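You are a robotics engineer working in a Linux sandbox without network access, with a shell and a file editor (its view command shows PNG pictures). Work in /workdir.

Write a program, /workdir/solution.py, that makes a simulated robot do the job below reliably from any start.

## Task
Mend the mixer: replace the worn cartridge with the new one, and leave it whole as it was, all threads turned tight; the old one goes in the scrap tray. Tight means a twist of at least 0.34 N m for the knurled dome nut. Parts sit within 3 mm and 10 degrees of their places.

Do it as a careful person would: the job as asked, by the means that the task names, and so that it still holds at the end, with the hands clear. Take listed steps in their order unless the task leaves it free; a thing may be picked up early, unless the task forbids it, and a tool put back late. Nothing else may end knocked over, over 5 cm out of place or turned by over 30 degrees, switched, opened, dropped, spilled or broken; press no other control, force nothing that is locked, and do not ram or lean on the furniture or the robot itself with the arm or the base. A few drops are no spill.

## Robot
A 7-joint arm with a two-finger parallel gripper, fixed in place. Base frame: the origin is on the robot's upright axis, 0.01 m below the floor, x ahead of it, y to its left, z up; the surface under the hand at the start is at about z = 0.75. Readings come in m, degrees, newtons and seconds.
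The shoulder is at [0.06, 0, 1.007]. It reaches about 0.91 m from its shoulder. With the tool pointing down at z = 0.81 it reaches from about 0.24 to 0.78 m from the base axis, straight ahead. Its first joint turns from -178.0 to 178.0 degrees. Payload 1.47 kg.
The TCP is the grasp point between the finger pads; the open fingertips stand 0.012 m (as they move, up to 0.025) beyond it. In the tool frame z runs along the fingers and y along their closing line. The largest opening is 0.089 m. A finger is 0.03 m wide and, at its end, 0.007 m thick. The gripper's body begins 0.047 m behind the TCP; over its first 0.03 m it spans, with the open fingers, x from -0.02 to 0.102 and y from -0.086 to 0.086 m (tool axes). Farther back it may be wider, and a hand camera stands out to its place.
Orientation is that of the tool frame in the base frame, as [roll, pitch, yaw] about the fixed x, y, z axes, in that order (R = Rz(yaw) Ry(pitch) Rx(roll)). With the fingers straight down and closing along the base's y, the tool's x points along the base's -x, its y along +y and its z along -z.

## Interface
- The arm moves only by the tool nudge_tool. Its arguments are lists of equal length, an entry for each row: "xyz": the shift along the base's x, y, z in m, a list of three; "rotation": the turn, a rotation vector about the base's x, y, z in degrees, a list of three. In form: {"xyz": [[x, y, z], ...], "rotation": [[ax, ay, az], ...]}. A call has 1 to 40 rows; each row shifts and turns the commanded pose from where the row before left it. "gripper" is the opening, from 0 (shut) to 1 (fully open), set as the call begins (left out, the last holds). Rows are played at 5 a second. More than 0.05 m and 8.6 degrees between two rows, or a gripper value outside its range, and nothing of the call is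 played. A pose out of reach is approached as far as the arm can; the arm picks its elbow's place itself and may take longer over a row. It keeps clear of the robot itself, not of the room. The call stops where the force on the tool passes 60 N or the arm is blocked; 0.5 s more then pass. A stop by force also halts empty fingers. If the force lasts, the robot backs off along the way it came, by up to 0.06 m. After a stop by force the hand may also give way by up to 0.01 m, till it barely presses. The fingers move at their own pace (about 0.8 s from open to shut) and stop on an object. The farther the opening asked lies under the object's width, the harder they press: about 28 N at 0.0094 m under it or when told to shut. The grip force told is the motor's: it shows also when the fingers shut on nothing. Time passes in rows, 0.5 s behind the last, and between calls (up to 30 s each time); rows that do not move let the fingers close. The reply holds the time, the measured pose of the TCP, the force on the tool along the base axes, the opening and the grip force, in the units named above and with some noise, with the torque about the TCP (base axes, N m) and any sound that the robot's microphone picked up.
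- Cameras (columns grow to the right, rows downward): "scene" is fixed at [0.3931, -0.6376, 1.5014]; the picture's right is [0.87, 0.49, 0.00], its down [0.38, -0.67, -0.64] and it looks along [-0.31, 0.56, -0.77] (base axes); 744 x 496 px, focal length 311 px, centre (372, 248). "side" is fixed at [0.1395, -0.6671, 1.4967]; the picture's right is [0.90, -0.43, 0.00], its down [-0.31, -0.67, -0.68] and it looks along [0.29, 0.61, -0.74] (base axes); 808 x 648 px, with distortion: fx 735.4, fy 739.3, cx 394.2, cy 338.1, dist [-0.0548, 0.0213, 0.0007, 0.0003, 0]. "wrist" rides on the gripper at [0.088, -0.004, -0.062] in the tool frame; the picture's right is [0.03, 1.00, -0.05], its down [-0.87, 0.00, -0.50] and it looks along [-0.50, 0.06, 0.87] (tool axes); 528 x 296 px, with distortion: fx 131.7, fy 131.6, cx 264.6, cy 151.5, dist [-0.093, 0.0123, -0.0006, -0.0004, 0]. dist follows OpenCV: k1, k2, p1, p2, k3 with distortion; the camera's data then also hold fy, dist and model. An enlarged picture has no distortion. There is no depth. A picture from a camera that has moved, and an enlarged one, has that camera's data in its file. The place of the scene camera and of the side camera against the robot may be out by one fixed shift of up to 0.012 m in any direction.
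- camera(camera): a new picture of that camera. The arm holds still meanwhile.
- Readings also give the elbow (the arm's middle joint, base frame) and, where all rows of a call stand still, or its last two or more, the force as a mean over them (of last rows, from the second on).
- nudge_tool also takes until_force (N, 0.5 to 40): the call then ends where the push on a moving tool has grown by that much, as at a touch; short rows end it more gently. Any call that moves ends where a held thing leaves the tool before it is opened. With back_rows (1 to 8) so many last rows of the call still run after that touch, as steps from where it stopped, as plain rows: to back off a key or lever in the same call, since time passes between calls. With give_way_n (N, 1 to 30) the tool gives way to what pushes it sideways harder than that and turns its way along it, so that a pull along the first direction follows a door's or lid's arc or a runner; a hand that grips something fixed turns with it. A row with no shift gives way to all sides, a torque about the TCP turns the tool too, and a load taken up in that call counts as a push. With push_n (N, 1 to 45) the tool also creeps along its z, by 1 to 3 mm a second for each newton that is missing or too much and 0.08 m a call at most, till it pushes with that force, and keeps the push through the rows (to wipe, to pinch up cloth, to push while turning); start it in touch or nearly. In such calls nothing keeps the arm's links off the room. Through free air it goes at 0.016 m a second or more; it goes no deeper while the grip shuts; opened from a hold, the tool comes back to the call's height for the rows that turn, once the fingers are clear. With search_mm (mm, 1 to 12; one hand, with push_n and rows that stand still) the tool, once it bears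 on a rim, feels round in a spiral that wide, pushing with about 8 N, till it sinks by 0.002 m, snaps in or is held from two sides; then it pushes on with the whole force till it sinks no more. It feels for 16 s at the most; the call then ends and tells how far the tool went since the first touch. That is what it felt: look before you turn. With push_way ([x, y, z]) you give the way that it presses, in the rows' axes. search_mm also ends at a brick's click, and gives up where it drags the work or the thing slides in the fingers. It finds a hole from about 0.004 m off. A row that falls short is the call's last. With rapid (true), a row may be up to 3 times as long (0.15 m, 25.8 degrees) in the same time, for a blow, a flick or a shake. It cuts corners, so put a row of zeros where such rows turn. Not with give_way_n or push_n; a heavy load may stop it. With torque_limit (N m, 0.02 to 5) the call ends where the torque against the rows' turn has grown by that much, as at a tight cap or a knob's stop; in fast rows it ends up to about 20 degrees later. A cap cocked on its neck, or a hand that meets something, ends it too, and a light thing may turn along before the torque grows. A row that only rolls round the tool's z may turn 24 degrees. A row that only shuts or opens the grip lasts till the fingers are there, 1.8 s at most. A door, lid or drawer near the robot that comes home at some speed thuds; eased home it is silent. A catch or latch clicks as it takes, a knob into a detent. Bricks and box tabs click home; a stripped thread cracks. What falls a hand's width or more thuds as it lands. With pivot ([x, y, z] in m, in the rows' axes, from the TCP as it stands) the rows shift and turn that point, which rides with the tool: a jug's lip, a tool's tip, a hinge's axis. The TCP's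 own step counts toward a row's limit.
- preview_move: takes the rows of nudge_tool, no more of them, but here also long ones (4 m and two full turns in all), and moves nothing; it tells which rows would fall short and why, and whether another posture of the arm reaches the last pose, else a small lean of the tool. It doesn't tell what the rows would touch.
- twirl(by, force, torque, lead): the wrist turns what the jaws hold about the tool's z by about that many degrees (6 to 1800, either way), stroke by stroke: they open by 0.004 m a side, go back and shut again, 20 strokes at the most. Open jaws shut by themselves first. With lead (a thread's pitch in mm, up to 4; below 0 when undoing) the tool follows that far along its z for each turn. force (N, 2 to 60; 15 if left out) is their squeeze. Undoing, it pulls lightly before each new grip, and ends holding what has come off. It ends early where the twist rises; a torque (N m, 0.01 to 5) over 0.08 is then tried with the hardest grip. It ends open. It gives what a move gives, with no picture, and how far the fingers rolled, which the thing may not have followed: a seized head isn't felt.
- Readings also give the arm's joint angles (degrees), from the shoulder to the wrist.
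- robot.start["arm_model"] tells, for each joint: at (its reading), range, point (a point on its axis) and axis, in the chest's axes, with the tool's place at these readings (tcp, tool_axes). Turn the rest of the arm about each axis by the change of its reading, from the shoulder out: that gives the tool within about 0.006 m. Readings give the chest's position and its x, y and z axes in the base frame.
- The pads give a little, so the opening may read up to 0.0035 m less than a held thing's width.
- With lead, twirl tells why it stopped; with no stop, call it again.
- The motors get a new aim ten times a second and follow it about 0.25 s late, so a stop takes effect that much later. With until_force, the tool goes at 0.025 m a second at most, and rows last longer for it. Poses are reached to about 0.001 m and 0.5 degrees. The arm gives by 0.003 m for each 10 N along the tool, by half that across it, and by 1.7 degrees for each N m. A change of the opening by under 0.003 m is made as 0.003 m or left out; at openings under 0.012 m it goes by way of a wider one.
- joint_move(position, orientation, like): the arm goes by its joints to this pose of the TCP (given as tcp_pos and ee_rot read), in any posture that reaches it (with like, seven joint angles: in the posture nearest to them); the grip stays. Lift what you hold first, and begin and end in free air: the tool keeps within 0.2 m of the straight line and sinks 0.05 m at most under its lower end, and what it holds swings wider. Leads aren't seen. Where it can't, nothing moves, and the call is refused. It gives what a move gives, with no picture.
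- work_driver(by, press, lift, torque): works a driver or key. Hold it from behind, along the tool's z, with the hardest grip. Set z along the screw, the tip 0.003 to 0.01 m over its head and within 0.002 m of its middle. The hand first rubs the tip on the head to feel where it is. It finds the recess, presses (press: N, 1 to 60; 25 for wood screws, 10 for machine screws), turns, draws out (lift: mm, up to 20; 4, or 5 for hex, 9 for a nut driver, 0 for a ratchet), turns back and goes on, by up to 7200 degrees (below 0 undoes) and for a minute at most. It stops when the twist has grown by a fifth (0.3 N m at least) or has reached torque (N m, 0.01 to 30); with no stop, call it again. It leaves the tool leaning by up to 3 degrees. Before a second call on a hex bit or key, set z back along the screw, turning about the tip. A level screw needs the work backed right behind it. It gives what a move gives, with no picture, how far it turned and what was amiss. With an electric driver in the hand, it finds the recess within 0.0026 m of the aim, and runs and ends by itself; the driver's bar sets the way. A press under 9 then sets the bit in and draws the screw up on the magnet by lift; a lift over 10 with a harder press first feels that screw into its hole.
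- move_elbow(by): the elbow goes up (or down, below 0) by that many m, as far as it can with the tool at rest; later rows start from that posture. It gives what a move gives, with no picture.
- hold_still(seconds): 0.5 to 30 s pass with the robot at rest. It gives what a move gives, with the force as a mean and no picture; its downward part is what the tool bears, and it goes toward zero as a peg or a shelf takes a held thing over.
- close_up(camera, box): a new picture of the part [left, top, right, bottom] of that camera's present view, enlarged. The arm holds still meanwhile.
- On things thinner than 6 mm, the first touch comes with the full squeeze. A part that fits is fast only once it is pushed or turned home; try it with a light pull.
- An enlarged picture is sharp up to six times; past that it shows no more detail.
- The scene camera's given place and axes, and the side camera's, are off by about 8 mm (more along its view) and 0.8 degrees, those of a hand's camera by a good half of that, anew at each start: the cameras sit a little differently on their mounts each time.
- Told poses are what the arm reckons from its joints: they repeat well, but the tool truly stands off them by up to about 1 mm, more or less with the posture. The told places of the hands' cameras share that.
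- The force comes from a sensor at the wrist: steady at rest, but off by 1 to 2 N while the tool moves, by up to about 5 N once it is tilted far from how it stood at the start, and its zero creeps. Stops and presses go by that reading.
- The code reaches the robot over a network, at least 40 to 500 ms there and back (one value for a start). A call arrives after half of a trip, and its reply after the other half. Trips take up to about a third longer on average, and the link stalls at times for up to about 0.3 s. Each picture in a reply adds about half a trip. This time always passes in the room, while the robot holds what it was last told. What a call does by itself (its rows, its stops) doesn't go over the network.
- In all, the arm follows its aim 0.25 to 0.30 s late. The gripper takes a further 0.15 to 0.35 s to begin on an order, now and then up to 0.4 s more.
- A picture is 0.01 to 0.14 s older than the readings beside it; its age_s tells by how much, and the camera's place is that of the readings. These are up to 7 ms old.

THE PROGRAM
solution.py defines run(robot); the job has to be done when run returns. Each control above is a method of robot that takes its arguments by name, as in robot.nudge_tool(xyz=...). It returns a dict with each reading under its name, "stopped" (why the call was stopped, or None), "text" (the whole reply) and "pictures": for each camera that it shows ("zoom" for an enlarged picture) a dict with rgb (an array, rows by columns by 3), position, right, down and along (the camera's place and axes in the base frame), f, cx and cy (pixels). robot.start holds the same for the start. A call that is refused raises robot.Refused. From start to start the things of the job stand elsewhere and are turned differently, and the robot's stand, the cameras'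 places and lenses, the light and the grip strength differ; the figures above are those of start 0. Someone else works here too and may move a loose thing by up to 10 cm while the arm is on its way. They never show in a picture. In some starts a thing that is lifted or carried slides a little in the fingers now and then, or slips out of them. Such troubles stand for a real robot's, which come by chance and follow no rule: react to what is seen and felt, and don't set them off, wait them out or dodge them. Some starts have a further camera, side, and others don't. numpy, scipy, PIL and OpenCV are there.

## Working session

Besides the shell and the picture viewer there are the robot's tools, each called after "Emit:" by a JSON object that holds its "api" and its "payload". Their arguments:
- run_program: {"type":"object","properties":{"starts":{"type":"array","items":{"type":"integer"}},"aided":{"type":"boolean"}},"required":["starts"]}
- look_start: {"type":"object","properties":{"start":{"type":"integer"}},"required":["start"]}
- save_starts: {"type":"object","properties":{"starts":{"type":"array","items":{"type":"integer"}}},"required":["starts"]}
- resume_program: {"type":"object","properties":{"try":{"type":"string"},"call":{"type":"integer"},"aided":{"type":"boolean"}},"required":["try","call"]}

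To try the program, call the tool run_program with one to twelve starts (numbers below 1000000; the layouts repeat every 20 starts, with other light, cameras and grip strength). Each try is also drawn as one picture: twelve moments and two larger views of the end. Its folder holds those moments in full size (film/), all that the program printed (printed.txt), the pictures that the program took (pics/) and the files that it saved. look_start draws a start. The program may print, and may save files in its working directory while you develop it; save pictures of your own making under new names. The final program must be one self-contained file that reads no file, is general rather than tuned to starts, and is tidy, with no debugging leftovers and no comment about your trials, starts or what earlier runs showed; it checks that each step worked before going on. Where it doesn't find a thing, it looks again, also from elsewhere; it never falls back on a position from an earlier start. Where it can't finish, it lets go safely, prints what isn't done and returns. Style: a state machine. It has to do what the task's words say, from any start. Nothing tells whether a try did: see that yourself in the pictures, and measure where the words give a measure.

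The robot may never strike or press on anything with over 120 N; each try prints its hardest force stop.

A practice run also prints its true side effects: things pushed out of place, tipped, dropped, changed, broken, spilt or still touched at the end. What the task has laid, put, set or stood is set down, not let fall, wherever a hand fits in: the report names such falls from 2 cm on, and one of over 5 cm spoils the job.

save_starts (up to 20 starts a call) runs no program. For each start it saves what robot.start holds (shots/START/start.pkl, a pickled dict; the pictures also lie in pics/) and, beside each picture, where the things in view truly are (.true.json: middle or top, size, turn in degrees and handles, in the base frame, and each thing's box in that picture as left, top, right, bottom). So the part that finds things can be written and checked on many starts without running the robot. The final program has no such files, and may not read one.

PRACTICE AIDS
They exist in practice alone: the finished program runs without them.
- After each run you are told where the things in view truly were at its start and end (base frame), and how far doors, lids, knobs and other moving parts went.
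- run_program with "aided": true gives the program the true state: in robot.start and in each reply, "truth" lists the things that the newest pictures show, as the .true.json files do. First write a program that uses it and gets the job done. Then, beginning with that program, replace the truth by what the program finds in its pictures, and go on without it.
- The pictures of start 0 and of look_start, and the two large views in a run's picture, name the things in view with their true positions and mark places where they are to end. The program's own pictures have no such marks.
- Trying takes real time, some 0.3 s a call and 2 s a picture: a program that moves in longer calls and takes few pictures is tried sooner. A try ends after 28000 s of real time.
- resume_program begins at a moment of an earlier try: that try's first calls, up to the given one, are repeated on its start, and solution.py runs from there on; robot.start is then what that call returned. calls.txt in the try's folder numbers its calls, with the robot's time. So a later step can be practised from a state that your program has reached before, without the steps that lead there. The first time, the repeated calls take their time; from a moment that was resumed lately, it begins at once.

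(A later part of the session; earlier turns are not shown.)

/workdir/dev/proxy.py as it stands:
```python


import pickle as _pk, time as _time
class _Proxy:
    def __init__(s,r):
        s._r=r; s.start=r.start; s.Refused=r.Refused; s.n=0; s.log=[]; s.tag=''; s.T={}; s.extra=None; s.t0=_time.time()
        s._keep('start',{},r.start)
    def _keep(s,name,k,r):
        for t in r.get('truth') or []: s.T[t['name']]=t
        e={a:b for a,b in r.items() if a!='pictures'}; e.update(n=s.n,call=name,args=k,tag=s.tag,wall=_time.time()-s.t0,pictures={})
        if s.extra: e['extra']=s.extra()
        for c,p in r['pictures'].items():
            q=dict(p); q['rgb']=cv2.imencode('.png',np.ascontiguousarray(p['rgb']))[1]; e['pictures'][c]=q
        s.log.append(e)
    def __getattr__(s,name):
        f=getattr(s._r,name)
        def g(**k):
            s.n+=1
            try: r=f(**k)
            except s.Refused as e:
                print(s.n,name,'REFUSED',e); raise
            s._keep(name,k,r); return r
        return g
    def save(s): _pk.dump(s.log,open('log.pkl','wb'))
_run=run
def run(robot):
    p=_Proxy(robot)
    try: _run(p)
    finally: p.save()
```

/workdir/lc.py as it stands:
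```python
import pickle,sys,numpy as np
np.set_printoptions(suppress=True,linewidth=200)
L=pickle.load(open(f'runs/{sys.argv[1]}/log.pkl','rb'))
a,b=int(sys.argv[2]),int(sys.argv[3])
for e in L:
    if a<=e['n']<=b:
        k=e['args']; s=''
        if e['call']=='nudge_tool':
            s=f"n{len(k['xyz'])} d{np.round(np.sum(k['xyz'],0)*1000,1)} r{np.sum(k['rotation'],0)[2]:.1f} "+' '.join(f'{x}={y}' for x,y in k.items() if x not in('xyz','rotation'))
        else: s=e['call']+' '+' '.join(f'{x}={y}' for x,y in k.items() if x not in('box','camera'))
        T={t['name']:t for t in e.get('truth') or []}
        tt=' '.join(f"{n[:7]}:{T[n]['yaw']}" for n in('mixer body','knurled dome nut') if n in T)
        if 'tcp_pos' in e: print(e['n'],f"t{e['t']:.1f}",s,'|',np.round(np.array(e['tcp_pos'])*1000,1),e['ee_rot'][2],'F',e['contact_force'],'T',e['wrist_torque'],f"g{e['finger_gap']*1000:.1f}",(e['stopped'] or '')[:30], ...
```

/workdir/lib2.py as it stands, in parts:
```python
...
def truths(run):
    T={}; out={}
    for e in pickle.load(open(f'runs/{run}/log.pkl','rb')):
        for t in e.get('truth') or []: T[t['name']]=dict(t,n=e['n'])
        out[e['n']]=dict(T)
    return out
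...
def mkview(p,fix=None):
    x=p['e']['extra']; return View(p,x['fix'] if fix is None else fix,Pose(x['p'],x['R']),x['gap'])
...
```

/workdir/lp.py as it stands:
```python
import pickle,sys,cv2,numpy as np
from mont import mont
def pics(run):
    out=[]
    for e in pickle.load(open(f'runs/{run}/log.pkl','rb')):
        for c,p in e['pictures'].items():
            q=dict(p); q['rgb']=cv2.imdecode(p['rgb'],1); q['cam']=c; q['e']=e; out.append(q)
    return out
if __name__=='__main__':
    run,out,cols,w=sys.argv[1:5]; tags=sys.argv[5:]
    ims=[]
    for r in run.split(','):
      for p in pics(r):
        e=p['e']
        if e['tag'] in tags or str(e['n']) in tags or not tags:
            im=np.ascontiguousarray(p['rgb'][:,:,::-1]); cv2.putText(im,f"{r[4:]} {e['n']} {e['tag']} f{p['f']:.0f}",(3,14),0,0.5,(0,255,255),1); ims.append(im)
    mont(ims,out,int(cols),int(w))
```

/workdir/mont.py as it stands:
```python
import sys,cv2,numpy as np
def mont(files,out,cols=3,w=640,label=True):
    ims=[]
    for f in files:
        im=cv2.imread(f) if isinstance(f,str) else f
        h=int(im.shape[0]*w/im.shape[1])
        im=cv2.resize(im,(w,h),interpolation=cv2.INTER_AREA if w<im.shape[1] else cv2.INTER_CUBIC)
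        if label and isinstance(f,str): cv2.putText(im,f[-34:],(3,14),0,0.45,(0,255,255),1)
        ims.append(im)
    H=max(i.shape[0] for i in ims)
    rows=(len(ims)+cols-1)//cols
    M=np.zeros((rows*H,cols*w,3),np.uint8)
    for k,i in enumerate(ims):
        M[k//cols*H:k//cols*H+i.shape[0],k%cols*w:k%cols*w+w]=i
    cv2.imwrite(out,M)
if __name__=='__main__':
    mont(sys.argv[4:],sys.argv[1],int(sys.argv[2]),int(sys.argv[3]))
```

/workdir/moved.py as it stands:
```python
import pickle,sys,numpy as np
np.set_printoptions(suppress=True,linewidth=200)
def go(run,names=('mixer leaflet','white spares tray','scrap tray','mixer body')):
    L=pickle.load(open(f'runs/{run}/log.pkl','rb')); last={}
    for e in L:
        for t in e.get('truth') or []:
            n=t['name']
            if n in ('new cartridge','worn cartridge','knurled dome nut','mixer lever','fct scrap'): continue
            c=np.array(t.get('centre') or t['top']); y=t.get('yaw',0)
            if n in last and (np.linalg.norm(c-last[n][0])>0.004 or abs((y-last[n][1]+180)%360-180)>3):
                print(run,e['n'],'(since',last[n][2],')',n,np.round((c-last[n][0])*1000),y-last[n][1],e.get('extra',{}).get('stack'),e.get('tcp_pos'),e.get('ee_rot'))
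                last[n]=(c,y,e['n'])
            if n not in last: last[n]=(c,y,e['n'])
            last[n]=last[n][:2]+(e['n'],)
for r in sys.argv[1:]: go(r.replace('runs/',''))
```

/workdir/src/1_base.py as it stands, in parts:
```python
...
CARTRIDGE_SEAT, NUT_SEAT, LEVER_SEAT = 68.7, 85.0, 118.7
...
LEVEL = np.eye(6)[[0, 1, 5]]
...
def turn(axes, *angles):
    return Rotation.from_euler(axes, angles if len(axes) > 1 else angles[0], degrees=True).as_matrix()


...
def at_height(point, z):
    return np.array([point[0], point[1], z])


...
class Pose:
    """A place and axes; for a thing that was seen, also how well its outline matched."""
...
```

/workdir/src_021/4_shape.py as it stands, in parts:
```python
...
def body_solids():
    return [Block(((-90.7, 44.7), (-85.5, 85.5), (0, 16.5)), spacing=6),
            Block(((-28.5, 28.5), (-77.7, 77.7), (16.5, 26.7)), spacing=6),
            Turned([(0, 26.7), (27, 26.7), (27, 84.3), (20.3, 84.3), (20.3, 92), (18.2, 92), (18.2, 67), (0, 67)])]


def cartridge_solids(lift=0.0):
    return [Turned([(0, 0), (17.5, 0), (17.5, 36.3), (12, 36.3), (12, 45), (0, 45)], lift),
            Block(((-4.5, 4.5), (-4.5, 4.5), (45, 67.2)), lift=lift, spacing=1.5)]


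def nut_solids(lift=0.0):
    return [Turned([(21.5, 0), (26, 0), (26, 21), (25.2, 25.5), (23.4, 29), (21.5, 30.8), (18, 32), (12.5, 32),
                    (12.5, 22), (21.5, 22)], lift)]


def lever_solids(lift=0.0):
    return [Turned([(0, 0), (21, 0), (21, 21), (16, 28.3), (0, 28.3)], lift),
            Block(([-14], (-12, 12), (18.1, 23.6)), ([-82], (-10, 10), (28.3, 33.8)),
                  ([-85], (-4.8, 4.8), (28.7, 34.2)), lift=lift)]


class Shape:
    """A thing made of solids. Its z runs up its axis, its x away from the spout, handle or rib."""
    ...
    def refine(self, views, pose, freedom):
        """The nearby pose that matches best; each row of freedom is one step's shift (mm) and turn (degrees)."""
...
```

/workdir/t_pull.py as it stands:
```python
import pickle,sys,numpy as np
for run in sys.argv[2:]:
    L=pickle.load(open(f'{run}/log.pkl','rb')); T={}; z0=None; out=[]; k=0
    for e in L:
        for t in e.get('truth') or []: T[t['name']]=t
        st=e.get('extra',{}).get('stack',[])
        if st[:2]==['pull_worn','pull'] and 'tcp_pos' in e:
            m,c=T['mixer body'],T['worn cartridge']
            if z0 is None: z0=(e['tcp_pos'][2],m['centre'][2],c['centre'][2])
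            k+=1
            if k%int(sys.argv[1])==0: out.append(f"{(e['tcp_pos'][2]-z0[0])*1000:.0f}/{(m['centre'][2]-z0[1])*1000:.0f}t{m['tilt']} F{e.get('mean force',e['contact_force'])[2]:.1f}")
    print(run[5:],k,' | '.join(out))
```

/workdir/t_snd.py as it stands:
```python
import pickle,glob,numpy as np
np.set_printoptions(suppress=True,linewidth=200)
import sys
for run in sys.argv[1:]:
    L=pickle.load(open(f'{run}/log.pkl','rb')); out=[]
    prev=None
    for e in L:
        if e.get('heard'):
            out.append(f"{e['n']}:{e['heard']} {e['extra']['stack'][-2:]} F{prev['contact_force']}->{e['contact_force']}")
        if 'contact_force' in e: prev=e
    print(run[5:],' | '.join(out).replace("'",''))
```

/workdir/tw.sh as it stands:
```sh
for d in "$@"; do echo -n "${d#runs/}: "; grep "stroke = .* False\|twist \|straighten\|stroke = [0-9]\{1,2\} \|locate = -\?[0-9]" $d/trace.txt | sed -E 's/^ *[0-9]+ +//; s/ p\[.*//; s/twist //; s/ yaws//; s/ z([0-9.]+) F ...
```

```bash
cd /workdir && echo == 17; awk '/fit_lever/{f=1} f' runs/023_start17/trace.txt | cut -c1-170 | head -34; python3 moved.py runs/023_start17 | cut -c1-150; echo == 20; awk '/start_nut/{f=1} f' runs/023_start20/trace.txt | grep -v "press = \|twist " | cut -c1-170 | head -100
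```

```text
== 17
 350 fit_lever 
 350   find lever
 356       examine = True first 0.58 lever m0.55 at [560.8  61.5 745.9] h6.7 tilt0 ERR [ 0.1 -0.3 -0.9] yaw-0 truetilt0
 360     !! approach: the lever has moved gap 0.0644 F [ 0.2 -0.1 -0.3  0.  -0.   0. ]
 360 recover 
 362 fit_lever 
 362   find lever
 369       examine = True first 0.51 lever m0.58 at [548.3 122.  746. ] h-4.0 tilt0 ERR [ 0.4  0.3 -0.8] yaw-0 truetilt0
 374       feel = True p[549.5 122.3 779.4] w-18 lean0.2 F[-0.4 -0.   2. ] T[0.05 0.01 0.01] gap64.4
 374     !! approach: something is in the way of the fingers gap 0.0644 F [-0.4 -0.   2.   0.   0.   0. ]
 374 recover 
 376 fit_lever 
 376   find lever
 383       examine = True first 0.58 lever m0.58 at [548.3 121.8 745.5] h-4.0 tilt0 ERR [ 0.4  0.1 -1.3] yaw0 truetilt0
 388       feel = True p[548.8 121.9 778.9] w-18 lean0.2 F[-0.5  0.1  1.6] T[ 0.02 -0.02  0.02] gap64.8
 388     !! approach: something is in the way of the fingers gap 0.0648 F [-0.5  0.1  1.6  0.  -0.   0. ]
 388 recover 
 390 fit_lever 
 390   find lever
 397       examine = True first 0.58 lever m0.58 at [548.3 121.7 746.1] h-4.0 tilt0 ERR [ 0.3 -0.  -0.6] yaw0 truetilt0
 402       feel = False p[549.  121.6 771.2] w-18 lean0.1 F[-0.   0.1  0.2] T[-0.03  0.02  0.  ] gap64.8
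 402     approach = lever m0.58 d[0.2 0.1 0. ] p[549.  121.6 771.2] w-18 lean0.1 F[-0.   0.1  0.2] T[-0.03  0.02  0.  ] gap64.8
 404     pull = True p[549.3 121.4 774.8] w-18 lean0.1 F[ 0.   0.1 -1.3] T[-0.02  0.   -0.01] gap42.0
 404   fit lever 0.007
 407       find_mixer = mixer m0.49 at [ 435.9 -151.9  747. ] h8.1 tilt0 ERR [-0.7 -0.6  0.2] yaw0 truetilt0
 409       feel = True p[ 436.9 -152.   894.7] w30 lean0.2 F[-0.3 -0.   1.5] T[ 0.01 -0.02  0.  ] gap42.0
 410       check_hold = slide 0.6 lever m0.34 at [ 436.2 -152.4  869. ] h7.9 tilt0 ERR [-0.6 -0.9 -0.8] yaw-0 truetilt0
 410     = over seat 1.5 p[ 436.9 -152.   894.7] w30 lean0.2 F[-0.3 -0.   1.5] T[ 0.01 -0.02  0.  ] gap42.0
 413     press = 12.0 None p[ 436.8 -152.   894.5] w30 lean0.1 F[ 0.1 -0.2 10.9] T[0.05 0.01 0.01] gap42.0
 416     press = 0.0 None p[ 436.9 -152.   895.2] w30 lean0.1 F[-0.1 -0.1  0.1] T[ 0.04 -0.03  0.  ] gap42.0
 417   push_home 0.1472
 422       feel = True p[ 437.4 -151.3  922.2] w30 lean0.2 F[-0.2  0.1  0.7] T[-0.03 -0.01  0.  ] gap0.0
 426       press = 46.0 None p[ 437.5 -151.6  920.5] w30 lean0.1 F[-2.6  1.  32.3] T[-0.02  0.2   0.  ] gap0.0
 432       press = 1.0 None p[ 436.8 -151.5  921. ] w30 lean0.1 F[-0.1  0.2  0.4] T[-0.01  0.01  0.  ] gap0.0
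== 20
 224 start_nut 
 224   find nut
 233       examine = True first 0.50 nut m0.56 at [591.8  62.2 747.9] h-1.6 tilt0 ERR [-0.2 -0.8 -1.6] yaw-4 truetilt0
 238       feel = False p[592.3  62.4 772.9] w32 lean0.1 F[-0.2 -0.1  0.2] T[0.07 0.03 0.  ] gap72.8
 238     approach = nut m0.51 d[-0.3 -0.8  0. ] p[592.3  62.4 772.9] w32 lean0.1 F[-0.2 -0.1  0.2] T[0.07 0.03 0.  ] gap72.8
 240     pull = True p[593.3  62.1 776.8] w32 lean0.1 F[-0.2 -0.1 -0.3] T[ 0.03  0.05 -0.01] gap50.0
 240   fit nut 0.0065
 241       !! find_mixer: it slipped out of the fingers gap 0.0124 F [-0.2  0.1  0.4  0.   0.   0. ]
 241 recover 
 243 check_down 
 243     find nut
 252         examine = True first 0.48 nut m0.54 at [571.1  59.1 748.1] h3.0 tilt0 ERR [ 0.1 -0.9 -1.4] yaw1 truetilt0
 252     locate = inf
 252   !! check_down: it is not on its seat gap 0.0888 F [-0.2 -0.3  0.   0.1  0.   0. ]
 252 recover 
 254 free_nut 
 254 start_nut 
 254   find nut
 260       examine = True first 0.52 nut m0.54 at [571.   59.1 748.2] h3.1 tilt0 ERR [ 0.  -0.9 -1.3] yaw1 truetilt0
 264     !! approach: the nut has moved gap 0.0728 F [-0.  -0.2  0.   0.   0.   0. ]
 264 recover 
 266 check_down 
 266     find nut
 273         examine = True first 0.41 nut m0.46 at [529.2   5.9 748.2] h4.6 tilt0 ERR [ 0.2 -0.1 -1.3] yaw2 truetilt0
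 273     locate = inf
 273   !! check_down: it is not on its seat gap 0.088 F [-0.  -0.4  0.2  0.1  0.   0. ]
 273 recover 
 275 free_nut 
 275 start_nut 
 275   find nut
 281       examine = True first 0.46 nut m0.52 at [529.3   6.1 748.2] h-3.8 tilt0 ERR [ 0.3  0.1 -1.3] yaw-7 truetilt0
 286       feel = False p[529.3   5.7 772.3] w-4 lean0.2 F[-0.1 -0.   0.3] T[-0.08  0.02  0.01] gap72.8
 286     approach = nut m0.49 d[-0.6 -0.4  0. ] p[529.3   5.7 772.3] w-4 lean0.2 F[-0.1 -0.   0.3] T[-0.08  0.02  0.01] gap72.8
 288     pull = True p[530.3   5.8 776.4] w-4 lean0.2 F[-0.3 -0.  -0.4] T[ 0.02 -0.02  0.  ] gap50.0
 288   fit nut 0.0065
 289       !! find_mixer: it slipped out of the fingers gap 0.0281 F [ 0.1 -0.3 -0.1 -0.   0.   0. ]
 289 recover 
 291 check_down 
 291     find nut
 299         examine = True first 0.44 nut m0.47 at [505.1  26.5 747.9] h0.5 tilt0 ERR [ 0.1 -0.5 -1.5] yaw-10 truetilt0
 299     locate = inf
 299   !! check_down: it is not on its seat gap 0.0888 F [-0.5  0.   0.1 -0.  -0.   0. ]
 299 recover 
 301 free_nut 
 301 start_nut 
 301   find nut
 307       examine = True first 0.46 nut m0.49 at [505.   26.4 748.1] h1.2 tilt0 ERR [-0.  -0.6 -1.4] yaw-9 truetilt0
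 312       feel = False p[505.9  26.1 772.7] w18 lean0.0 F[-0.1  0.2  0.2] T[-0.03  0.07  0.01] gap72.8
 312     approach = nut m0.49 d[ 0.  -0.1  0. ] p[505.9  26.1 772.7] w18 lean0.0 F[-0.1  0.2  0.2] T[-0.03  0.07  0.01] gap72.8
 314     pull = True p[506.7  26.  775.9] w18 lean0.0 F[-0.3 -0.  -0.4] T[0.   0.   0.01] gap49.6
 314   fit nut 0.0065
 317       find_mixer = mixer m0.52 at [426.9 -56.9 749.8] h4.5 tilt0 ERR [ 0.5 -0.4 -0.2] yaw-0 truetilt0
 319       feel = True p[427.9 -57.5 860.7] w13 lean0.2 F[ 0.4 -0.9 -4.5] T[-0.04  0.04  0.  ] gap49.6
 320       check_hold = slide 0.1 nut m0.35 at [427.  -56.8 835.9] h4.6 tilt0 ERR [ 0.1  0.3 -0.6] yaw12 truetilt0
 320     = over seat 3.8 p[427.9 -57.5 860.7] w13 lean0.2 F[ 0.4 -0.9 -4.5] T[-0.04  0.04  0.  ] gap49.6
 328     stroke = -148 True yaws -160/-85 p[426.1 -58.2 860. ] w-135 lean0.4 F[-3.9 -2.2 -0.2] T[ 0.06 -0.05  0.01] gap49.6
 328 screw_nut 
 342     stroke = -270 True yaws -70/-85 p[426.  -58.1 859.4] w-135 lean0.4 F[-2.5 -4.4  0.6] T[0.02 0.04 0.02] gap49.6
 356     stroke = -270 True yaws 20/-85 p[427.  -57.6 859.6] w-135 lean0.1 F[ 0.3 -0.2  0.2] T[0.03 0.   0.04] gap49.6
 370     stroke = -270 True yaws 110/-85 p[426.6 -57.8 860.1] w-135 lean0.1 F[-0.4 -2.9  0.1] T[-0.05 -0.03 -0.02] gap49.6
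 380     stroke = -270 False yaws -38/-85 p[427.8 -57.7 859.4] w-13 lean0.1 F[ 0.5 -0.1 -0.2] T[-0.19  0.02  0.  ] gap49.6
 381 check_down 
 381     find nut
 388         examine = True first 0.52 nut m0.47 at [427.2 -56.7 831.9] h32.7 tilt0 ERR [ 0.2  0.3 -0.6] yaw66 truetilt0
 388     locate = -0.2
 388 tighten_nut 
 388   wrench 0.1085 26
 390       find_mixer = mixer m0.50 at [427.  -56.8 749.8] h4.6 tilt0 ERR [-0.3 -0.4 -0.2] yaw-0 truetilt0
 395         feel = False p[426.8 -57.1 856.6] w13 lean0.2 F[-0.   0.1  0.3] T[ 0.01  0.   -0.01] gap70.8
 395       approach = mixer m0.48 d[-0.1 -0.2  0. ] p[426.8 -57.1 856.6] w13 lean0.2 F[-0.   0.1  0.3] T[ 0.01  0.   -0.01] gap70.8
 423     = 0.38
 423   wrench 0.1085 35
 426       find_mixer = mixer m0.51 at [427.  -57.1 749.8] h4.6 tilt0 ERR [-0.4 -0.6 -0.2] yaw-0 truetilt0
 431         feel = False p[427.6 -57.5 857.1] w13 lean0.2 F[0.2 0.2 0.1] T[-0.01  0.03  0.  ] gap73.2
 431       approach = mixer m0.47 d[0.  0.1 0. ] p[427.6 -57.5 857.1] w13 lean0.2 F[0.2 0.2 0.1] T[-0.01  0.03  0.  ] gap73.2
 450     = 0.61
 450 straighten 
 453     find_mixer = mixer m0.50 at [427.4 -56.6 749.8] h4.6 tilt0 ERR [-0.  -0.2 -0.2] yaw-0 truetilt0
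 453 fit_lever 
 453   find lever
 459       examine = True first 0.50 lever m0.57 at [ 516.8 -270.3  748. ] h-86.9 tilt0 ERR [-0.9  0.1 -1.5] yaw0 truetilt0
 464       feel = False p[ 516.9 -270.4  773.4] w-56 lean0.1 F[-0.4  0.1  0.3] T[-0.04 -0.03  0.  ] gap62.4
 464     approach = lever m0.55 d[ 0.3 -0.8  0. ] p[ 516.9 -270.4  773.4] w-56 lean0.1 F[-0.4  0.1  0.3] T[-0.04 -0.03  0.  ] gap62.4
 466     pull = True p[ 517.8 -270.5  778.7] w-56 lean0.1 F[-0.2  0.1 -0.2] T[0.02 0.01 0.  ] gap40.4
 466   fit lever 0.007
 469       find_mixer = mixer m0.49 at [427.5 -56.8 749.8] h4.5 tilt0 ERR [ 0.1 -0.3 -0.2] yaw-0 truetilt0
 471       feel = True p[428.2 -56.6 927.2] w13 lean0.2 F[0.7 0.2 1.2] T[-0.01 -0.02 -0.01] gap40.4
 472       check_hold = slide 1.6 lever m0.05 at [428.2 -56.7 900.4] h4.5 tilt0 ERR [-20.3  -1.2  41.8] yaw-1 truetilt65
 475       feel = True p[429.9 -56.7 926.6] w13 lean0.2 F[0.3 0.4 1. ] T[-0.05 -0.02  0.  ] gap40.4
 476       check_hold = slide 3.1 lever m0.06 at [429.9 -56.8 898.3] h4.5 tilt0 ERR [-19.6  -1.3  39.7] yaw-1 truetilt64
 479       feel = True p[426.6 -56.2 928. ] w13 lean0.5 F[1.1 0.  1.3] T[-0.01 -0.07  0.  ] gap40.8
 480       check_hold = slide 3.2 lever m0.06 at [426.7 -56.3 899.6] h4.5 tilt0 ERR [-19.8  -0.8  39.8] yaw-1 truetilt65
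 483       feel = True p[428.8 -55.4 926.9] w13 lean0.4 F[0.8 0.1 0.7] T[-0.01  0.01  0.  ] gap40.4
 484       check_hold = slide 3.2 lever m0.05 at [428.9 -55.5 898.5] h4.5 tilt0 ERR [-20.6  -1.   39.8] yaw-1 truetilt65
 487       feel = True p[427.2 -58.5 927.3] w14 lean0.4 F[ 0.3 -0.3  0.8] T[ 0.08  0.   -0.01] gap40.4
 488       check_hold = slide 17.8 lever m0.08 at [427.3 -58.6 884.2] h4.5 tilt0 ERR [-21.2  -1.1  25.5] yaw-1 truetilt67
 491       feel = True p[427.5 -55.3 927.2] w13 lean0.4 F[0.2 0.4 1. ] T[-0.06 -0.07 -0.01] gap40.4
 492       check_hold = slide 18.0 lever m0.06 at [427.6 -55.4 884. ] h4.5 tilt0 ERR [-20.9  -0.9  25.3] yaw-1 truetilt66
 495       feel = True p[429.2 -57.4 926.8] w13 lean0.4 F[0.4 0.3 1.2] T[0.02 0.01 0.  ] gap40.4
 496       check_hold = slide 36.9 lever m0.10 at [429.3 -57.5 864.7] h4.5 tilt0 ERR [-20.2  -1.    6. ] yaw-1 truetilt65
```

```bash
cd /workdir && python3 lc.py 023_start34 221 241 | cut -c1-150; grep -m1 "fix " runs/023_start34/trace.txt; python3 lc.py 021_start12 437 442 | cut -c1-150; python3 lc.py 021_start15 434 440 | cut -c1-150; for p in lever nut "new cartridge"; do grep -h "check_hold.* $p m" runs/02[0-3]*/trace.txt | sed -E 's/.* m([0-9.]+) at.*/\1/' | sort | tr '\n' ' '; echo; done; awk '/fit_lever/{f=1} f' runs/023_start20/trace.txt | grep -v "press = " | cut -c1-170 | sed -n 22,50p
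```

```text
221 t477.9 n22 d[ -0.5  -0.3 -48. ] r0.0 until_force=3.0 | [515.5 423.7 899.4] 10.3 F [-0.1, -0.5, 1.0] T [0.09, -0.02, 0.02] g0.0 stopped in row 14: 
222 t480.2 n7 d[-0.9 -0.8 -7.4] r0.0  | [515.6 423.7 899.4] 10.3 F [-1.3, -1.1, 9.0] T [0.07, 0.05, 0.0] g0.0   mixer b:-80.0 knurled:-135.0
223 t482.5 n7 d[-1.4 -1.3 -7.4] r0.0  | [516.  424.  897.6] 10.4 F [0.0, -0.2, 15.8] T [0.1, 0.03, 0.01] g0.0   mixer b:-80.0 knurled:-135.0
224 t484.8 n7 d[-1.3 -1.2 -7.4] r0.0  | [515.5 423.8 894.9] 10.3 F [0.9, 0.3, 20.7] T [0.13, 0.05, 0.01] g0.0   mixer b:-80.0 knurled:-135.0
225 t486.8 n6 d[-0.5 -0.5 -4.3] r0.0  | [515.8 424.1 894.8] 10.3 F [-0.5, -0.9, 26.1] T [0.07, 0.12, 0.02] g0.0   mixer b:-80.0 knurled:-135.0
226 t488.5 n4 d[-0.5 -0.4  0.9] r0.0  | [515.6 423.8 894.7] 10.3 F [1.2, 0.9, 23.9] T [0.11, 0.07, 0.02] g0.0   mixer b:-80.0 knurled:-135.0
227 t490.7 n7 d[1.7 1.5 7.4] r0.0  | [515.5 423.7 894.7] 10.3 F [1.1, -0.1, 16.4] T [0.11, 0.08, 0.03] g0.0   mixer b:-80.0 knurled:-135.0
228 t492.9 n7 d[1.4 1.3 7.4] r0.0  | [515.5 423.6 894.7] 10.3 F [1.5, 0.4, 6.6] T [0.13, 0.02, 0.02] g0.0   mixer b:-80.0 knurled:-135.0
229 t494.9 n6 d[1.3 1.2 5. ] r0.0  | [515.5 423.6 894.7] 10.3 F [-0.3, -1.2, 2.5] T [0.15, 0.0, 0.01] g0.0   mixer b:-80.0 knurled:-135.0
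230 t496.6 n4 d[0.  0.  1.1] r0.0  | [515.5 423.6 894.7] 10.3 F [0.4, -0.6, 0.4] T [0.17, 0.0, 0.01] g0.0   mixer b:-80.0 knurled:-135.0
231 t498.0 n3 d[0. 0. 5.] r0.0  | [515.1 423.4 899.9] 10.3 F [0.3, -0.6, 0.6] T [0.13, 0.01, 0.0] g0.0   mixer b:-80.0 knurled:-135.0
232 t499.9 n11 d[ -0.3   0.4 -20.7] r0.0 until_force=3.0 | [515.2 423.7 894.6] 10.3 F [0.4, -0.6, 0.3] T [0.13, 0.02, 0.01] g0.0 stopped in row 5: the
233 t502.1 n7 d[-0.7 -0.6 -7.4] r0.0  | [515.3 423.8 894.5] 10.3 F [-1.1, -2.6, 9.5] T [0.08, 0.1, 0.01] g0.0   mixer b:-80.0 knurled:-135.0
234 t504.4 n7 d[-1.7 -1.6 -7.4] r0.0  | [515.5 424.  894.4] 10.3 F [-0.7, -1.4, 18.5] T [0.12, 0.09, 0.01] g0.0   mixer b:-80.0 knurled:-135.0
235 t506.6 n7 d[-1.6 -1.5 -7.4] r0.0  | [515.7 424.2 894.3] 10.3 F [-0.7, -1.5, 27.0] T [0.11, 0.11, 0.02] g0.0   mixer b:-80.0 knurled:-135.0
236 t508.8 n7 d[-1.6 -1.4 -7.4] r0.0  | [515.4 423.2 888.5] 10.3 F [1.4, 0.0, 27.6] T [0.08, -0.01, -0.01] g0.0   mixer b:-80.0 knurled:-135.0
237 t511.0 n7 d[-0.2 -0.2 -7.4] r0.0  | [515.5 423.4 887. ] 10.3 F [-2.4, -2.8, 35.6] T [0.05, 0.08, 0.0] g0.0   mixer b:-80.0 knurled:-135.0
238 t513.3 n7 d[-1.6 -1.5 -7.4] r0.0  | [515.4 423.6 886.9] 10.3 F [-2.4, -3.0, 43.8] T [0.01, 0.08, 0.02] g0.0   mixer b:-80.0 knurled:-135.0
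239 t515.1 n5 d[-1.  -0.9 -2.5] r0.0  | [515.3 423.6 886.9] 10.3 F [-2.3, -2.5, 47.2] T [0.03, 0.05, 0.02] g0.0   mixer b:-80.0 knurled:-135.0
240 t517.2 n4 d[-0.3 -0.3  0.6] r0.0  | [515.6 423.8 887.2] 10.3 F [0.1, -0.7, 1.2] T [0.16, -0.01, 0.02] g0.0 stopped in row 4: the arm was   mixer b
241 t519.0 n3 d[0. 0. 0.] r0.0 gripper=0.16891891891891891 | [515.7 423.9 886.1] 10.3 F [0.5, -0.5, 0.5] T [0.12, 0.03, 0.0] g14.9   mixer b:-80.0 knu
  28   = fix [ 3.7 -1.8 -1.2  9.   3.9  5.1] s 0.931
437 t865.8 n7 d[-0.7 -0.7 -7.8] r0.0  | [506.  485.7 906.1] 38.8 F [0.9, -0.5, 9.0] T [0.01, 0.03, 0.0] g0.0   mixer b:-51.0 knurled:36.0
438 t868.1 n8 d[-1.3 -1.6 -7.8] r0.0  | [506.1 485.7 906. ] 38.8 F [0.5, 0.1, 17.6] T [-0.05, 0.01, 0.0] g0.0   mixer b:-51.0 knurled:36.0
439 t870.3 n8 d[-1.3 -1.4 -7.8] r0.0  | [506.2 485.6 905.9] 38.8 F [-0.4, -0.7, 25.6] T [-0.05, 0.08, 0.0] g0.0   mixer b:-51.0 knurled:36.0
440 t872.6 n8 d[-1.2 -1.4 -7.8] r0.0  | [506.3 485.9 905.8] 38.7 F [-0.8, -1.9, 34.7] T [-0.05, 0.06, 0.01] g0.0   mixer b:-51.0 knurled:36.0
441 t874.9 n8 d[-1.4 -1.4 -7.8] r0.0  | [505.9 485.7 904.8] 38.6 F [-1.7, -3.2, 41.7] T [0.05, 0.04, 0.01] g0.0  snap mixer b:-51.0 knurled:36.0
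442 t877.6 n8 d[-1.1 -1.3 -7.8] r0.0  | [506.1 486.  905. ] 38.6 F [-0.8, -1.2, 1.7] T [0.03, 0.04, 0.0] g0.0 stopped in row 8: the arm was   mixer b:
434 t826.5 n7 d[-0.8 -0.7 -6.6] r0.0  | [495.1 372.5 912.4] 53.2 F [-1.2, -0.6, 10.2] T [-0.05, 0.08, -0.01] g0.0   mixer b:-37.0 knurled:-116.0
435 t828.5 n7 d[-1.6 -1.4 -6.6] r0.0  | [495.1 372.6 912.3] 53.2 F [-1.0, -0.7, 17.4] T [-0.02, 0.08, -0.01] g0.0   mixer b:-37.0 knurled:-116.0
436 t830.5 n7 d[-1.2 -1.1 -6.7] r-0.0  | [495.1 372.6 912.2] 53.3 F [-1.2, -0.8, 26.2] T [-0.07, 0.09, -0.01] g0.0   mixer b:-37.0 knurled:-116.0
437 t832.5 n7 d[-1.6 -1.4 -6.7] r0.0  | [495.1 372.6 912.2] 53.2 F [-1.4, -1.9, 33.9] T [-0.09, 0.04, -0.01] g0.0   mixer b:-37.0 knurled:-116.0
438 t834.5 n7 d[-1.3 -1.2 -6.7] r0.0  | [495.  373.  911.2] 53.3 F [-1.3, -1.8, 41.6] T [-0.07, 0.07, -0.01] g0.0  snap mixer b:-37.0 knurled:-116.0
439 t836.5 n7 d[-1.4 -1.2 -6.7] r0.0  | [495.1 373.1 911.1] 53.3 F [-3.8, -3.5, 50.8] T [-0.04, 0.04, -0.03] g0.0   mixer b:-37.0 knurled:-116.0
440 t838.4 n4 d[-1.  -0.9 -1.3] r0.0  | [495.1 373.  911.3] 53.3 F [-2.4, -1.6, 6.0] T [-0.19, 0.22, -0.04] g0.0 stopped in row 4: the arm was   mixer
0.05 0.05 0.06 0.06 0.06 0.08 0.10 0.11 0.13 0.15 0.16 0.23 0.26 0.29 0.29 0.30 0.31 0.32 0.33 0.33 0.33 0.34 0.34 0.35 0.37 0.38 0.38 0.39 0.40 0.40 0.40 0.41 0.41 0.41 0.42 0.42 0.42 0.42 0.42 0.43 0.43 0.43 0.44 0.44 0.46 0.46 0.48 0.49 
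0.14 0.15 0.20 0.21 0.21 0.23 0.25 0.28 0.30 0.30 0.32 0.33 0.34 0.35 0.37 0.38 0.38 0.39 0.39 0.41 0.41 0.42 0.44 0.45 0.46 0.46 0.46 0.49 
0.21 0.23 0.24 0.25 0.25 0.26 0.26 0.26 0.27 0.28 0.28 0.30 0.30 0.31 0.31 0.31 0.31 0.31 0.32 0.32 0.32 0.33 0.33 0.34 0.34 0.35 0.36 0.36 0.36 0.36 0.37 0.38 0.39 0.41 0.41 0.43 0.43 0.46 
 496       check_hold = slide 36.9 lever m0.10 at [429.3 -57.5 864.7] h4.5 tilt0 ERR [-20.2  -1.    6. ] yaw-1 truetilt65
 496     = over seat -0.1 p[429.2 -57.4 926.8] w13 lean0.4 F[0.4 0.3 1.2] T[0.02 0.01 0.  ] gap40.4
 503   push_home 0.1472
 507       feel = False p[428.9 -57.6 908.8] w13 lean0.2 F[ 0.  -0.1 -0.4] T[-0.03 -0.01  0.  ] gap0.0
 507     !! push_home: there is nothing to press on gap 0.0 F [ 0.  -0.1 -0.4 -0.  -0.   0. ]
 507 recover 
 509 fit_lever 
 509   find lever
 517       examine = False first 0.35 [ 0.348 -0.057  0.769] m0.05
 521       examine = False first 0.30 [ 0.408 -0.064  0.881] m0.04
 528       examine = False first 0.31 [ 0.367 -0.057  0.769] m0.14
 532       examine = False first 0.28 [ 0.402 -0.058  0.881] m0.05
 563       examine = True first 0.41 lever m0.36 at [ 559.2 -171.5  764.7] h101.0 tilt89 ERR [-0.7 -0.9 -5. ] yaw-89 truetilt90
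 568       feel = True p[ 593.9 -214.4  785.1] w123 lean0.1 F[-0.2  0.2  0.2] T[ 0.   -0.08  0.  ] gap28.1
 568     !! approach: something is in the way of the fingers gap 0.0281 F [-0.2  0.2  0.2  0.  -0.1  0. ]
 568 recover 
 570 fit_lever 
 570   find lever
 581       examine = True first 0.37 lever m0.38 at [ 560.  -170.4  767.5] h100.5 tilt88 ERR [-0.1 -0.1 -0.9] yaw-89 truetilt90
 586       feel = False p[ 593.9 -213.2  779.3] w122 lean0.1 F[-0.3  0.2  0.1] T[ 0.05 -0.04  0.  ] gap27.6
 586     approach = lever m0.32 d[0.  1.4 0. ] p[ 593.9 -213.2  779.3] w122 lean0.1 F[-0.3  0.2  0.1] T[ 0.05 -0.04  0.  ] gap27.6
 588     pull = True p[ 594.7 -214.3  784.1] w122 lean0.1 F[-0.2  0.1 -0.4] T[ 0.04 -0.05  0.  ] gap6.8
 588   lay 
 592       feel = True p[559.2  39.6 782.6] w31 lean50.0 F[0.2 0.  1.5] T[-0.02 -0.09 -0.03] gap6.8
 594     = p[536.8  70.2 814.5] w27 lean50.0 F[0.  0.2 0.7] T[-0.05  0.02 -0.08] gap28.8
 594   find lever
 603       examine = True first 0.52 lever m0.56 at [595.1  79.4 747.6] h53.0 tilt0 ERR [ 0.2 -0.8 -1.9] yaw0 truetilt0
 608       feel = False p[595.5  78.6 773.3] w45 lean0.4 F[-0.1  0.3  0.1] T[-0.05  0.01 -0.01] gap62.4
 608     approach = lever m0.61 d[-0.3 -0.5  0. ] p[595.5  78.6 773.3] w45 lean0.4 F[-0.1  0.3  0.1] T[-0.05  0.01 -0.01] gap62.4
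```

```bash
cd /workdir && cat mkx.sh; ls dev; cat dev/x1.py | head -30; sed -n 420,430p runs/023_start12/calls.txt | cut -c1-200; ls runs | tr '\n' ' '; df -h . | tail -1
```

```text
#!/bin/sh
cd /workdir; cat src/*.py "$@" dev/proxy.py > solution.py; python3 -c "import solution"
aided.py
arm.py
e1.py
e2.py
e3.py
e4.py
e5.py
e6.py
e7.py
e8.py
e9.py
exph.py
exph2.py
proxy.py
shape.py
spy.py
view.py
x1.py
xlib.py

def run(robot):
    robot.tag='x'
    a=Arm(robot); T=robot.T; robot.camera(camera='wrist')
    a.rest()
    s=T['knurled dome nut']['size'][0]/0.052 if 0 else a.gap/0.0518
    D=0.052*s; z0=T['mixer body']['foot_top_z'][0]
    def rel(): return f"{T['knurled dome nut']['yaw']-T['mixer body']['yaw']:.0f}/{T['mixer body']['yaw']:.0f}"
    def regrip(w,tips,wd=1):
        a.grip(D+0.012); a.zero,a.load=a.zero+a.load,np.zeros(6)
        c=np.array(T['knurled dome nut']['centre']); a.roll(w-a.wrist)
        a.move(Pose(at_height(c,z0+tips*s+tip_length(D*wd)),fingers_down(a.spot.heading)),0.005); a.clasp(D)
    def steps(d,n,push,rests=3):
        out=[]
        for i in range(n):
            a.roll(d,5,settle=0); t=[a.load[5]]
            for j in range(rests): a.rest(); t.append(a.load[5])
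            out.append(f"{rel()} lag{wrap(a.hand.heading-a.aim.heading):.1f} {np.round(t,2)} F{a.load[2]:.0f} z{a.hand.p[2]*1000:.1f} g{a.gap*1000:.1f}")
            if a.load[2]<push-3: a.lean(push)
        open('x.txt','a').write('\n'.join(out)+'\n\n')
    regrip(135,0.0875); a.roll(-105,7)
    regrip(15,0.092); a.press(10); steps(-1.5,26,10); steps(1.5,14,10); a.press(0)
    regrip(15,0.1067+0.0025,0.94); a.press(28); steps(-1.5,22,28); steps(1.5,14,28); a.press(0)
    a.grip(0.075)
420 845.9 s nudge_tool
421 847.7 s nudge_tool
422 849.6 s nudge_tool
423 852.0 s nudge_tool
424 853.6 s nudge_tool
425 854.9 s nudge_tool
426 856.1 s nudge_tool
427 858.2 s nudge_tool
428 861.7 s nudge_tool
429 861.8 s close_up
430 867.1 s nudge_tool
002_start0 003_start0 004_start0 005_start0 006_start0 007_start0 008_start0 009_start0 010_start0 011_start0 012_start0 013_start12 013_start2 014_start2 015_start1 015_start10 015_start11 015_start12 015_start2 015_start3 015_start4 015_start5 015_start6 015_start7 015_start8 015_start9 016_start5 017_start5 018_start0 018_start1 019_start1 020_start0 020_start12 020_start2 020_start3 020_start4 020_start5 020_start6 020_start9 021_start10 021_start11 021_start12 021_start13 021_start14 021_start15 021_start16 021_start17 021_start18 021_start4 021_start7 021_start8 023_start11 023_start12 023_start13 023_start17 023_start19 023_start20 023_start23 023_start26 023_start31 023_start34 023_start35 023_start37 /dev/vda        252G  3.9G   78G   5% /
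```

```bash
cd /workdir && grep -A26 "slipped" runs/023_start26/trace.txt | grep -v "press = " | cut -c1-160; grep -A7 "187     !! lay" runs/023_start12/trace.txt | cut -c1-160;  grep -A6 "slipped" runs/023_start23/trace.txt | cut -c1-160; sh tw.sh runs/023_*; python3 t_pull.py 6 runs/023_start13 runs/023_start35; python3 t_snd.py runs/023_* | sed -E 's/F\[[^]]*\]->//g'
```

```text
 227       !! find_mixer: it slipped out of the fingers gap 0.0 F [ 0.  -0.4  0.2  0.   0.   0. ]
 227 recover 
 229 insert_new 
 229   find new cartridge
 237       examine = True first 0.52 new cartridge m0.49 at [420.3 216.7 749.7] h-28.7 tilt0 ERR [-1.6  0.2 -0.2] yaw-1 truetilt0
 242       feel = False p[420.4 216.3 823.7] w-60 lean0.3 F[-0.1  0.   0.2] T[-0.01  0.    0.  ] gap30.7
 242     approach = new cartridge m0.53 d[0.3 0.  0. ] p[420.4 216.3 823.7] w-60 lean0.3 F[-0.1  0.   0.2] T[-0.01  0.    0.  ] gap30.7
 244     pull = True p[420.8 216.8 827.5] w-60 lean0.2 F[-0.  -0.1 -0.2] T[ 0.01  0.   -0.01] gap9.2
 244   fit new cartridge 0.017
 247       find_mixer = mixer m0.45 at [521.5 151.1 749.6] h39.6 tilt0 ERR [-1.4  0.7 -0.4] yaw-0 truetilt0
 249       feel = True p[522.2 151.3 904.2] w22 lean0.5 F[0.3 0.2 1.2] T[0.   0.01 0.  ] gap9.2
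 250       check_hold = slide 10.1 new cartridge m0.32 at [522.1 151.2 820.1] h39.7 tilt0 ERR [-1.8  0.6 -1.8] yaw-0 truetilt0
 250     = over seat -0.5 p[522.2 151.3 904.2] w22 lean0.5 F[0.3 0.2 1.2] T[0.   0.01 0.  ] gap9.2
 251   push_home 0.1369
 256       feel = True p[522.2 150.9 915.3] w22 lean0.0 F[-0.3 -0.3  0.6] T[-0.02  0.   -0.01] gap0.0
 267       feel = True p[522.  151.  915.5] w22 lean0.2 F[-0.1 -0.1  0.6] T[0.   0.03 0.01] gap0.0
 267     = over 0.1 []
 267 start_nut 
 267   find nut
 276       examine = True first 0.53 nut m0.54 at [672.9  75.7 749. ] h5.1 tilt0 ERR [-1.1  1.7 -0.5] yaw-146 truetilt0
 281       feel = False p[672.5  75.9 773.1] w-42 lean0.2 F[0.1 0.1 0.3] T[0.01 0.02 0.  ] gap75.9
 281     approach = nut m0.44 d[ 0.6 -0.6  0. ] p[672.5  75.9 773.1] w-42 lean0.2 F[0.1 0.1 0.3] T[0.01 0.02 0.  ] gap75.9
 283     pull = True p[673.5  76.  777.7] w-42 lean0.2 F[-0.1  0.1 -0.8] T[-0.02  0.01 -0.01] gap53.5
 283   fit nut 0.0065
 286       find_mixer = mixer m0.45 at [521.8 151.  749.6] h-140.0 tilt0 ERR [50.5 43.6 -0.4] yaw-180 truetilt0
 187     !! lay: it slipped out of the fingers gap 0.0389 F [-0.1  0.1  0.1 -0.  -0.   0. ]
 187 recover 
 189 check_off nut
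 189     find nut
 198         examine = True first 0.41 nut m0.49 at [547.1 230.6 735.3] h1.0 tilt0 ERR [ 1.1  0.6 -0.1] yaw-151 truetilt0
 198     locate = inf
 198 pull_worn 
 200     find_mixer = mixer m0.47 at [504.8 485.6 737.1] h41.0 tilt0 ERR [0.8 0.7 1.5] yaw0 truetilt0
 263       !! find_mixer: it slipped out of the fingers gap 0.0235 F [-0.1 -0.5 -0.1  0.1  0.  -0. ]
 263 recover 
 265 check_down 
 265     find nut
 273         examine = True first 0.59 nut m0.62 at [539.7 302.2 735.6] h1.0 tilt0 ERR [-0.3 -0.8  0. ] yaw121 truetilt0
 273     locate = inf
 273   !! check_down: it is not on its seat gap 0.0887 F [-0.3 -0.5  0.1  0.1  0.  -0. ]
023_start11: stroke = 20 True 82/-30|stroke = -270 False -18/-32|locate = -0.6|0.24 -20/-32 863.8 24|0.37 -21/-32 863.8 24|0.48 -23/-32 863.8 24|0.58 -25/-32 863.8 24|0.73 -27/-32 863.8 24|straighten |
023_start12: stroke = 20 True 19/-51|stroke = -270 False 91/-52|locate = -0.4|0.14 91/-52 865.6 24|0.11 91/-52 864.8 26|0.18 90/-52 864.4 27|0.30 89/-52 864.4 26|0.34 87/-52 864.3 26|0.52 85/-52 864.3 25|0.61 84/-52 864.6 25|straighten |
023_start13: stroke = 20 True 20/-33|stroke = -270 False 132/-36|locate = 0.0|0.13 130/-36 873.1 23|0.07 128/-36 873.1 28|0.24 126/-36 873.1 27|0.16 125/-36 873.1 27|0.38 123/-36 873.0 27|0.50 122/-37 873.0 27|0.40 121/-38 872.9 26|0.42 121/-39 873.0 26|0.54 121/-41 873.0 26|0.31 121/-43 873.1 26|0.54 120/-44 873.1 26|straighten |
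023_start17: stroke = 20 True 145/-82|stroke = -270 False -90/-82|locate = -0.3|0.18 -92/-82 878.4 26|0.27 -94/-82 878.3 26|0.51 -96/-82 878.3 25|0.47 -97/-82 878.3 26|0.72 -99/-82 878.2 25|straighten |
023_start19: stroke = 20 True 19/-37|stroke = -270 False -128/-37|locate = -0.1|0.27 -128/-37 872.8 24|0.14 -128/-37 872.4 25|0.26 -128/-37 872.3 25|0.23 -128/-37 872.4 25|0.47 -128/-37 872.4 25|0.66 -129/-37 872.4 25|0.61 -131/-37 872.3 24|straighten |
023_start20: stroke = 20 True -4/-85|stroke = -270 False -38/-85|locate = -0.2|0.25 -39/-85 877.0 24|0.21 -39/-85 875.8 23|0.33 -40/-85 875.2 25|0.21 -40/-85 875.0 25|0.41 -41/-85 874.8 23|0.38 -41/-85 874.6 26|0.33 -41/-85 874.6 25|0.27 -41/-85 874.7 26|0.18 -41/-85 875.0 26|0.11 -41/-85 875.5 26|0.15 -41/-85 875.8 27|0.19 -41/-85 876.0 28|0.63 -43/-85 875.9 36|0.61 -44/-85 875.8 35|straighten |
023_start23: stroke = 20 True 37/-81|stroke = -270 False 50/-82|locate = -0.2|0.32 50/-82 862.8 22|0.25 50/-82 862.3 26|0.23 50/-82 861.7 25|0.40 49/-82 861.7 25|0.28 48/-82 862.1 26|0.26 48/-82 862.4 26|0.24 48/-82 862.6 27|0.43 47/-82 862.7 27|0.60 46/-82 862.7 27|0.80 44/-82 862.7 26|straighten |
023_start26: stroke = 20 True 20/-50|stroke = -270 False 130/-49|locate = -0.0|0.49 128/-49 882.3 25|0.48 128/-49 882.1 25|0.39 128/-49 881.3 23|0.11 128/-49 871.2 11|0.26 128/-49 864.9 13|0.63 127/-49 859.2 11|straighten |
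023_start31: stroke = 20 True 83/-30|stroke = -270 False -14/-32|locate = -0.3|0.38 -15/-32 862.8 26|0.41 -16/-32 862.5 25|0.52 -17/-32 862.3 26|0.54 -18/-32 862.2 25|straighten |
023_start34: stroke = 20 True 20/-77|
023_start35: stroke = 20 True 19/-37|stroke = -270 False -79/-35|locate = 0.2|0.26 -78/-35 870.9 24|0.46 -79/-35 870.2 24|0.46 -80/-35 870.1 25|0.61 -81/-35 870.1 26|straighten |
023_start37: stroke = 20 True 145/-82|stroke = -270 False -59/-80|locate = -0.1|0.46 -60/-80 879.6 25|0.45 -62/-80 879.4 24|0.50 -62/-80 878.7 25|straighten |
023_start13 93 -1/-1t0 F-7.0 | -1/-1t0 F-6.7 | -0/-1t0 F1.3 | 3/0t2 F-6.8 | 3/0t1 F-7.3 | 3/0t1 F-8.4 | 6/1t2 F-7.2 | 8/2t3 F-7.3 | 8/2t3 F-7.0 | 4/-1t0 F-2.7 | 6/0t1 F-6.8 | 7/0t1 F-6.9 | 6/-1t0 F-0.1 | 10/0t1 F-7.2 | 12/-1t0 F-7.5
023_start35 104 1/0t2 F-6.5 | 1/0t2 F-6.3 | -1/-2t0 F1.5 | 5/2t4 F-7.5 | 5/2t4 F-7.0 | 1/-2t0 F-0.9 | 3/0t2 F-5.8 | 4/0t2 F-6.1 | 2/-2t0 F-0.8 | 6/0t2 F-6.0 | 8/1t3 F-6.6 | 5/-1t1 F-2.9 | 6/-1t1 F-5.8 | 6/-1t1 F-4.3 | 6/-1t1 F-5.8 | 8/0t2 F-6.7 | 18/-2t0 F-0.7
023_start11 62:pop [pull_lever, pull] [0.1, -0.1, -0.5] | 420:snap [push_home, press] [-1.2, -0.7, 24.6]
023_start12 68:pop [pull_lever, pull] [-0.4, 0.3, -0.8] | 423:thud [fit_lever, lay] [0.4, 0.1, -0.7]
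023_start13 58:pop [pull_lever, pull] [-0.6, 0.3, -1.3] | 515:snap [push_home, press] [-2.1, -2.9, 40.7]
023_start17 68:pop [pull_lever, pull] [-1.0, 0.1, -1.4] | 426:snap [push_home, press] [-3.7, 0.7, 32.4]
023_start19 54:pop [pull_lever, pull] [0.0, -0.4, -0.8] | 370:snap [fit_lever, press] [-1.2, -0.4, 6.9]
023_start20 52:pop [pull_lever, pull] [0.1, 0.5, -0.5] | 633:snap [push_home, press] [-1.5, 0.8, 37.7]
023_start23 56:pop [pull_lever, pull] [0.2, -0.4, -0.5] | 446:snap [push_home, press] [-5.4, -1.5, 40.5]
023_start26 52:pop [pull_lever, pull] [-0.3, -0.3, -0.3] | 227:thud [fit, find_mixer] [0.3, -0.5, -0.1] | 434:snap [push_home, press] [-2.5, -1.5, 16.1]
023_start31 64:pop [pull_lever, pull] [-0.2, -0.2, 0.0] | 401:snap [push_home, press] [-0.7, -1.2, 33.3]
023_start34 52:pop [pull_lever, pull] [0.1, -0.3, -0.9]
023_start35 52:pop [pull_lever, pull] [0.0, -0.1, -0.8] | 497:snap [push_home, press] [0.0, -1.2, 15.3]
023_start37 54:pop [pull_lever, pull] [-0.5, 0.2, -1.1] | 391:snap [push_home, press] [-2.1, 0.1, 39.3]
```

```bash
cd /workdir && grep -c "find_mixer = " runs/02[0-3]*/trace.txt | awk -F: '{s+=$2} END{print s}'; grep "find_mixer = " runs/02[0-3]*/trace.txt | grep -v "yaw-\?[01] " | cut -c1-170; cat > t_flip.py <<'E'
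from lib2 import *
for run in sys.argv[1:]:
    run=run[5:]; TT=truths(run); out=[]; S={}
    P=[p for p in pics(run) if p['e']['call']=='close_up' and p['e']['extra']['stack'][-1:]==['find_mixer'] and 's' in p['e']['extra']]
    for p in P:
        x=p['e']['extra']; s=x['s']; v=mkview(p)
        if not S:
            layers=[cartridge_solids(CARTRIDGE_SEAT), nut_solids(NUT_SEAT), lever_solids(LEVER_SEAT)]
            S={c:Shape(sum(layers[:c], body_solids()), s) for c in range(4)}
            S.update({'lever':Shape(lever_solids(),s),'nut':Shape(nut_solids(),s),'new cartridge':Shape(cartridge_solids(),s)})
        if x['carried']: v.screens=[(S[x['carried'][0]],v.hand@Pose(*x['carried'][1:]))]
        t=TT[p['e']['n']]['mixer body']; R=turn('z',t['yaw']+90); c=at_height(np.array(t['centre'])+R@[.0325*s,0,0],x['mixer'][0][2])
        sh=S[x['stage']]; a=sh.refine([v],Pose(c,R),LEVEL); b=sh.refine([v],Pose(a.p,a.R@turn('z',180)),LEVEL)
        out.append(f"{x['stage']}{'c' if x['carried'] else ''}:{a.match:.2f}/{b.match:.2f}")
    print(run,' '.join(out),flush=True)
E
python3 t_flip.py runs/023_start{26,17,31,34,20}
```

```text
280
runs/023_start26/trace.txt: 286       find_mixer = mixer m0.45 at [521.8 151.  749.6] h-140.0 tilt0 ERR [50.5 43.6 -0.4] yaw-180 truetilt0
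023_start26 3:0.45/0.30 2:0.43/0.39 1:0.42/0.41 0c:0.45/0.42 1c:0.44/0.45 2:0.43/0.35 2:0.43/0.40 2c:0.44/0.40 3:0.46/0.31
023_start17 3:0.52/0.32 2:0.48/0.42 1:0.51/0.47 0c:0.51/0.45 1c:0.53/0.48 2:0.50/0.44 2:0.51/0.45 2c:0.49/0.43 3:0.52/0.31
023_start31 3:0.50/0.33 2:0.48/0.44 1:0.49/0.47 0c:0.49/0.45 1c:0.53/0.50 2:0.48/0.44 2:0.48/0.45 2c:0.45/0.42 3:0.50/0.32
023_start34 3:0.51/0.28 2:0.49/0.37 1:0.46/0.37 0c:0.46/0.34 0c:0.46/0.33 0c:0.45/0.33 0c:0.45/0.33 0c:0.45/0.33 0c:0.45/0.33 0c:0.46/0.33 0c:0.45/0.33
023_start20 3:0.52/0.26 2:0.49/0.37 1:0.46/0.36 0c:0.50/0.35 1c:0.52/0.40 2:0.50/0.37 2:0.51/0.38 2:0.50/0.38 2c:0.49/0.37 2c:0.51/0.38 3:0.53/0.27
```

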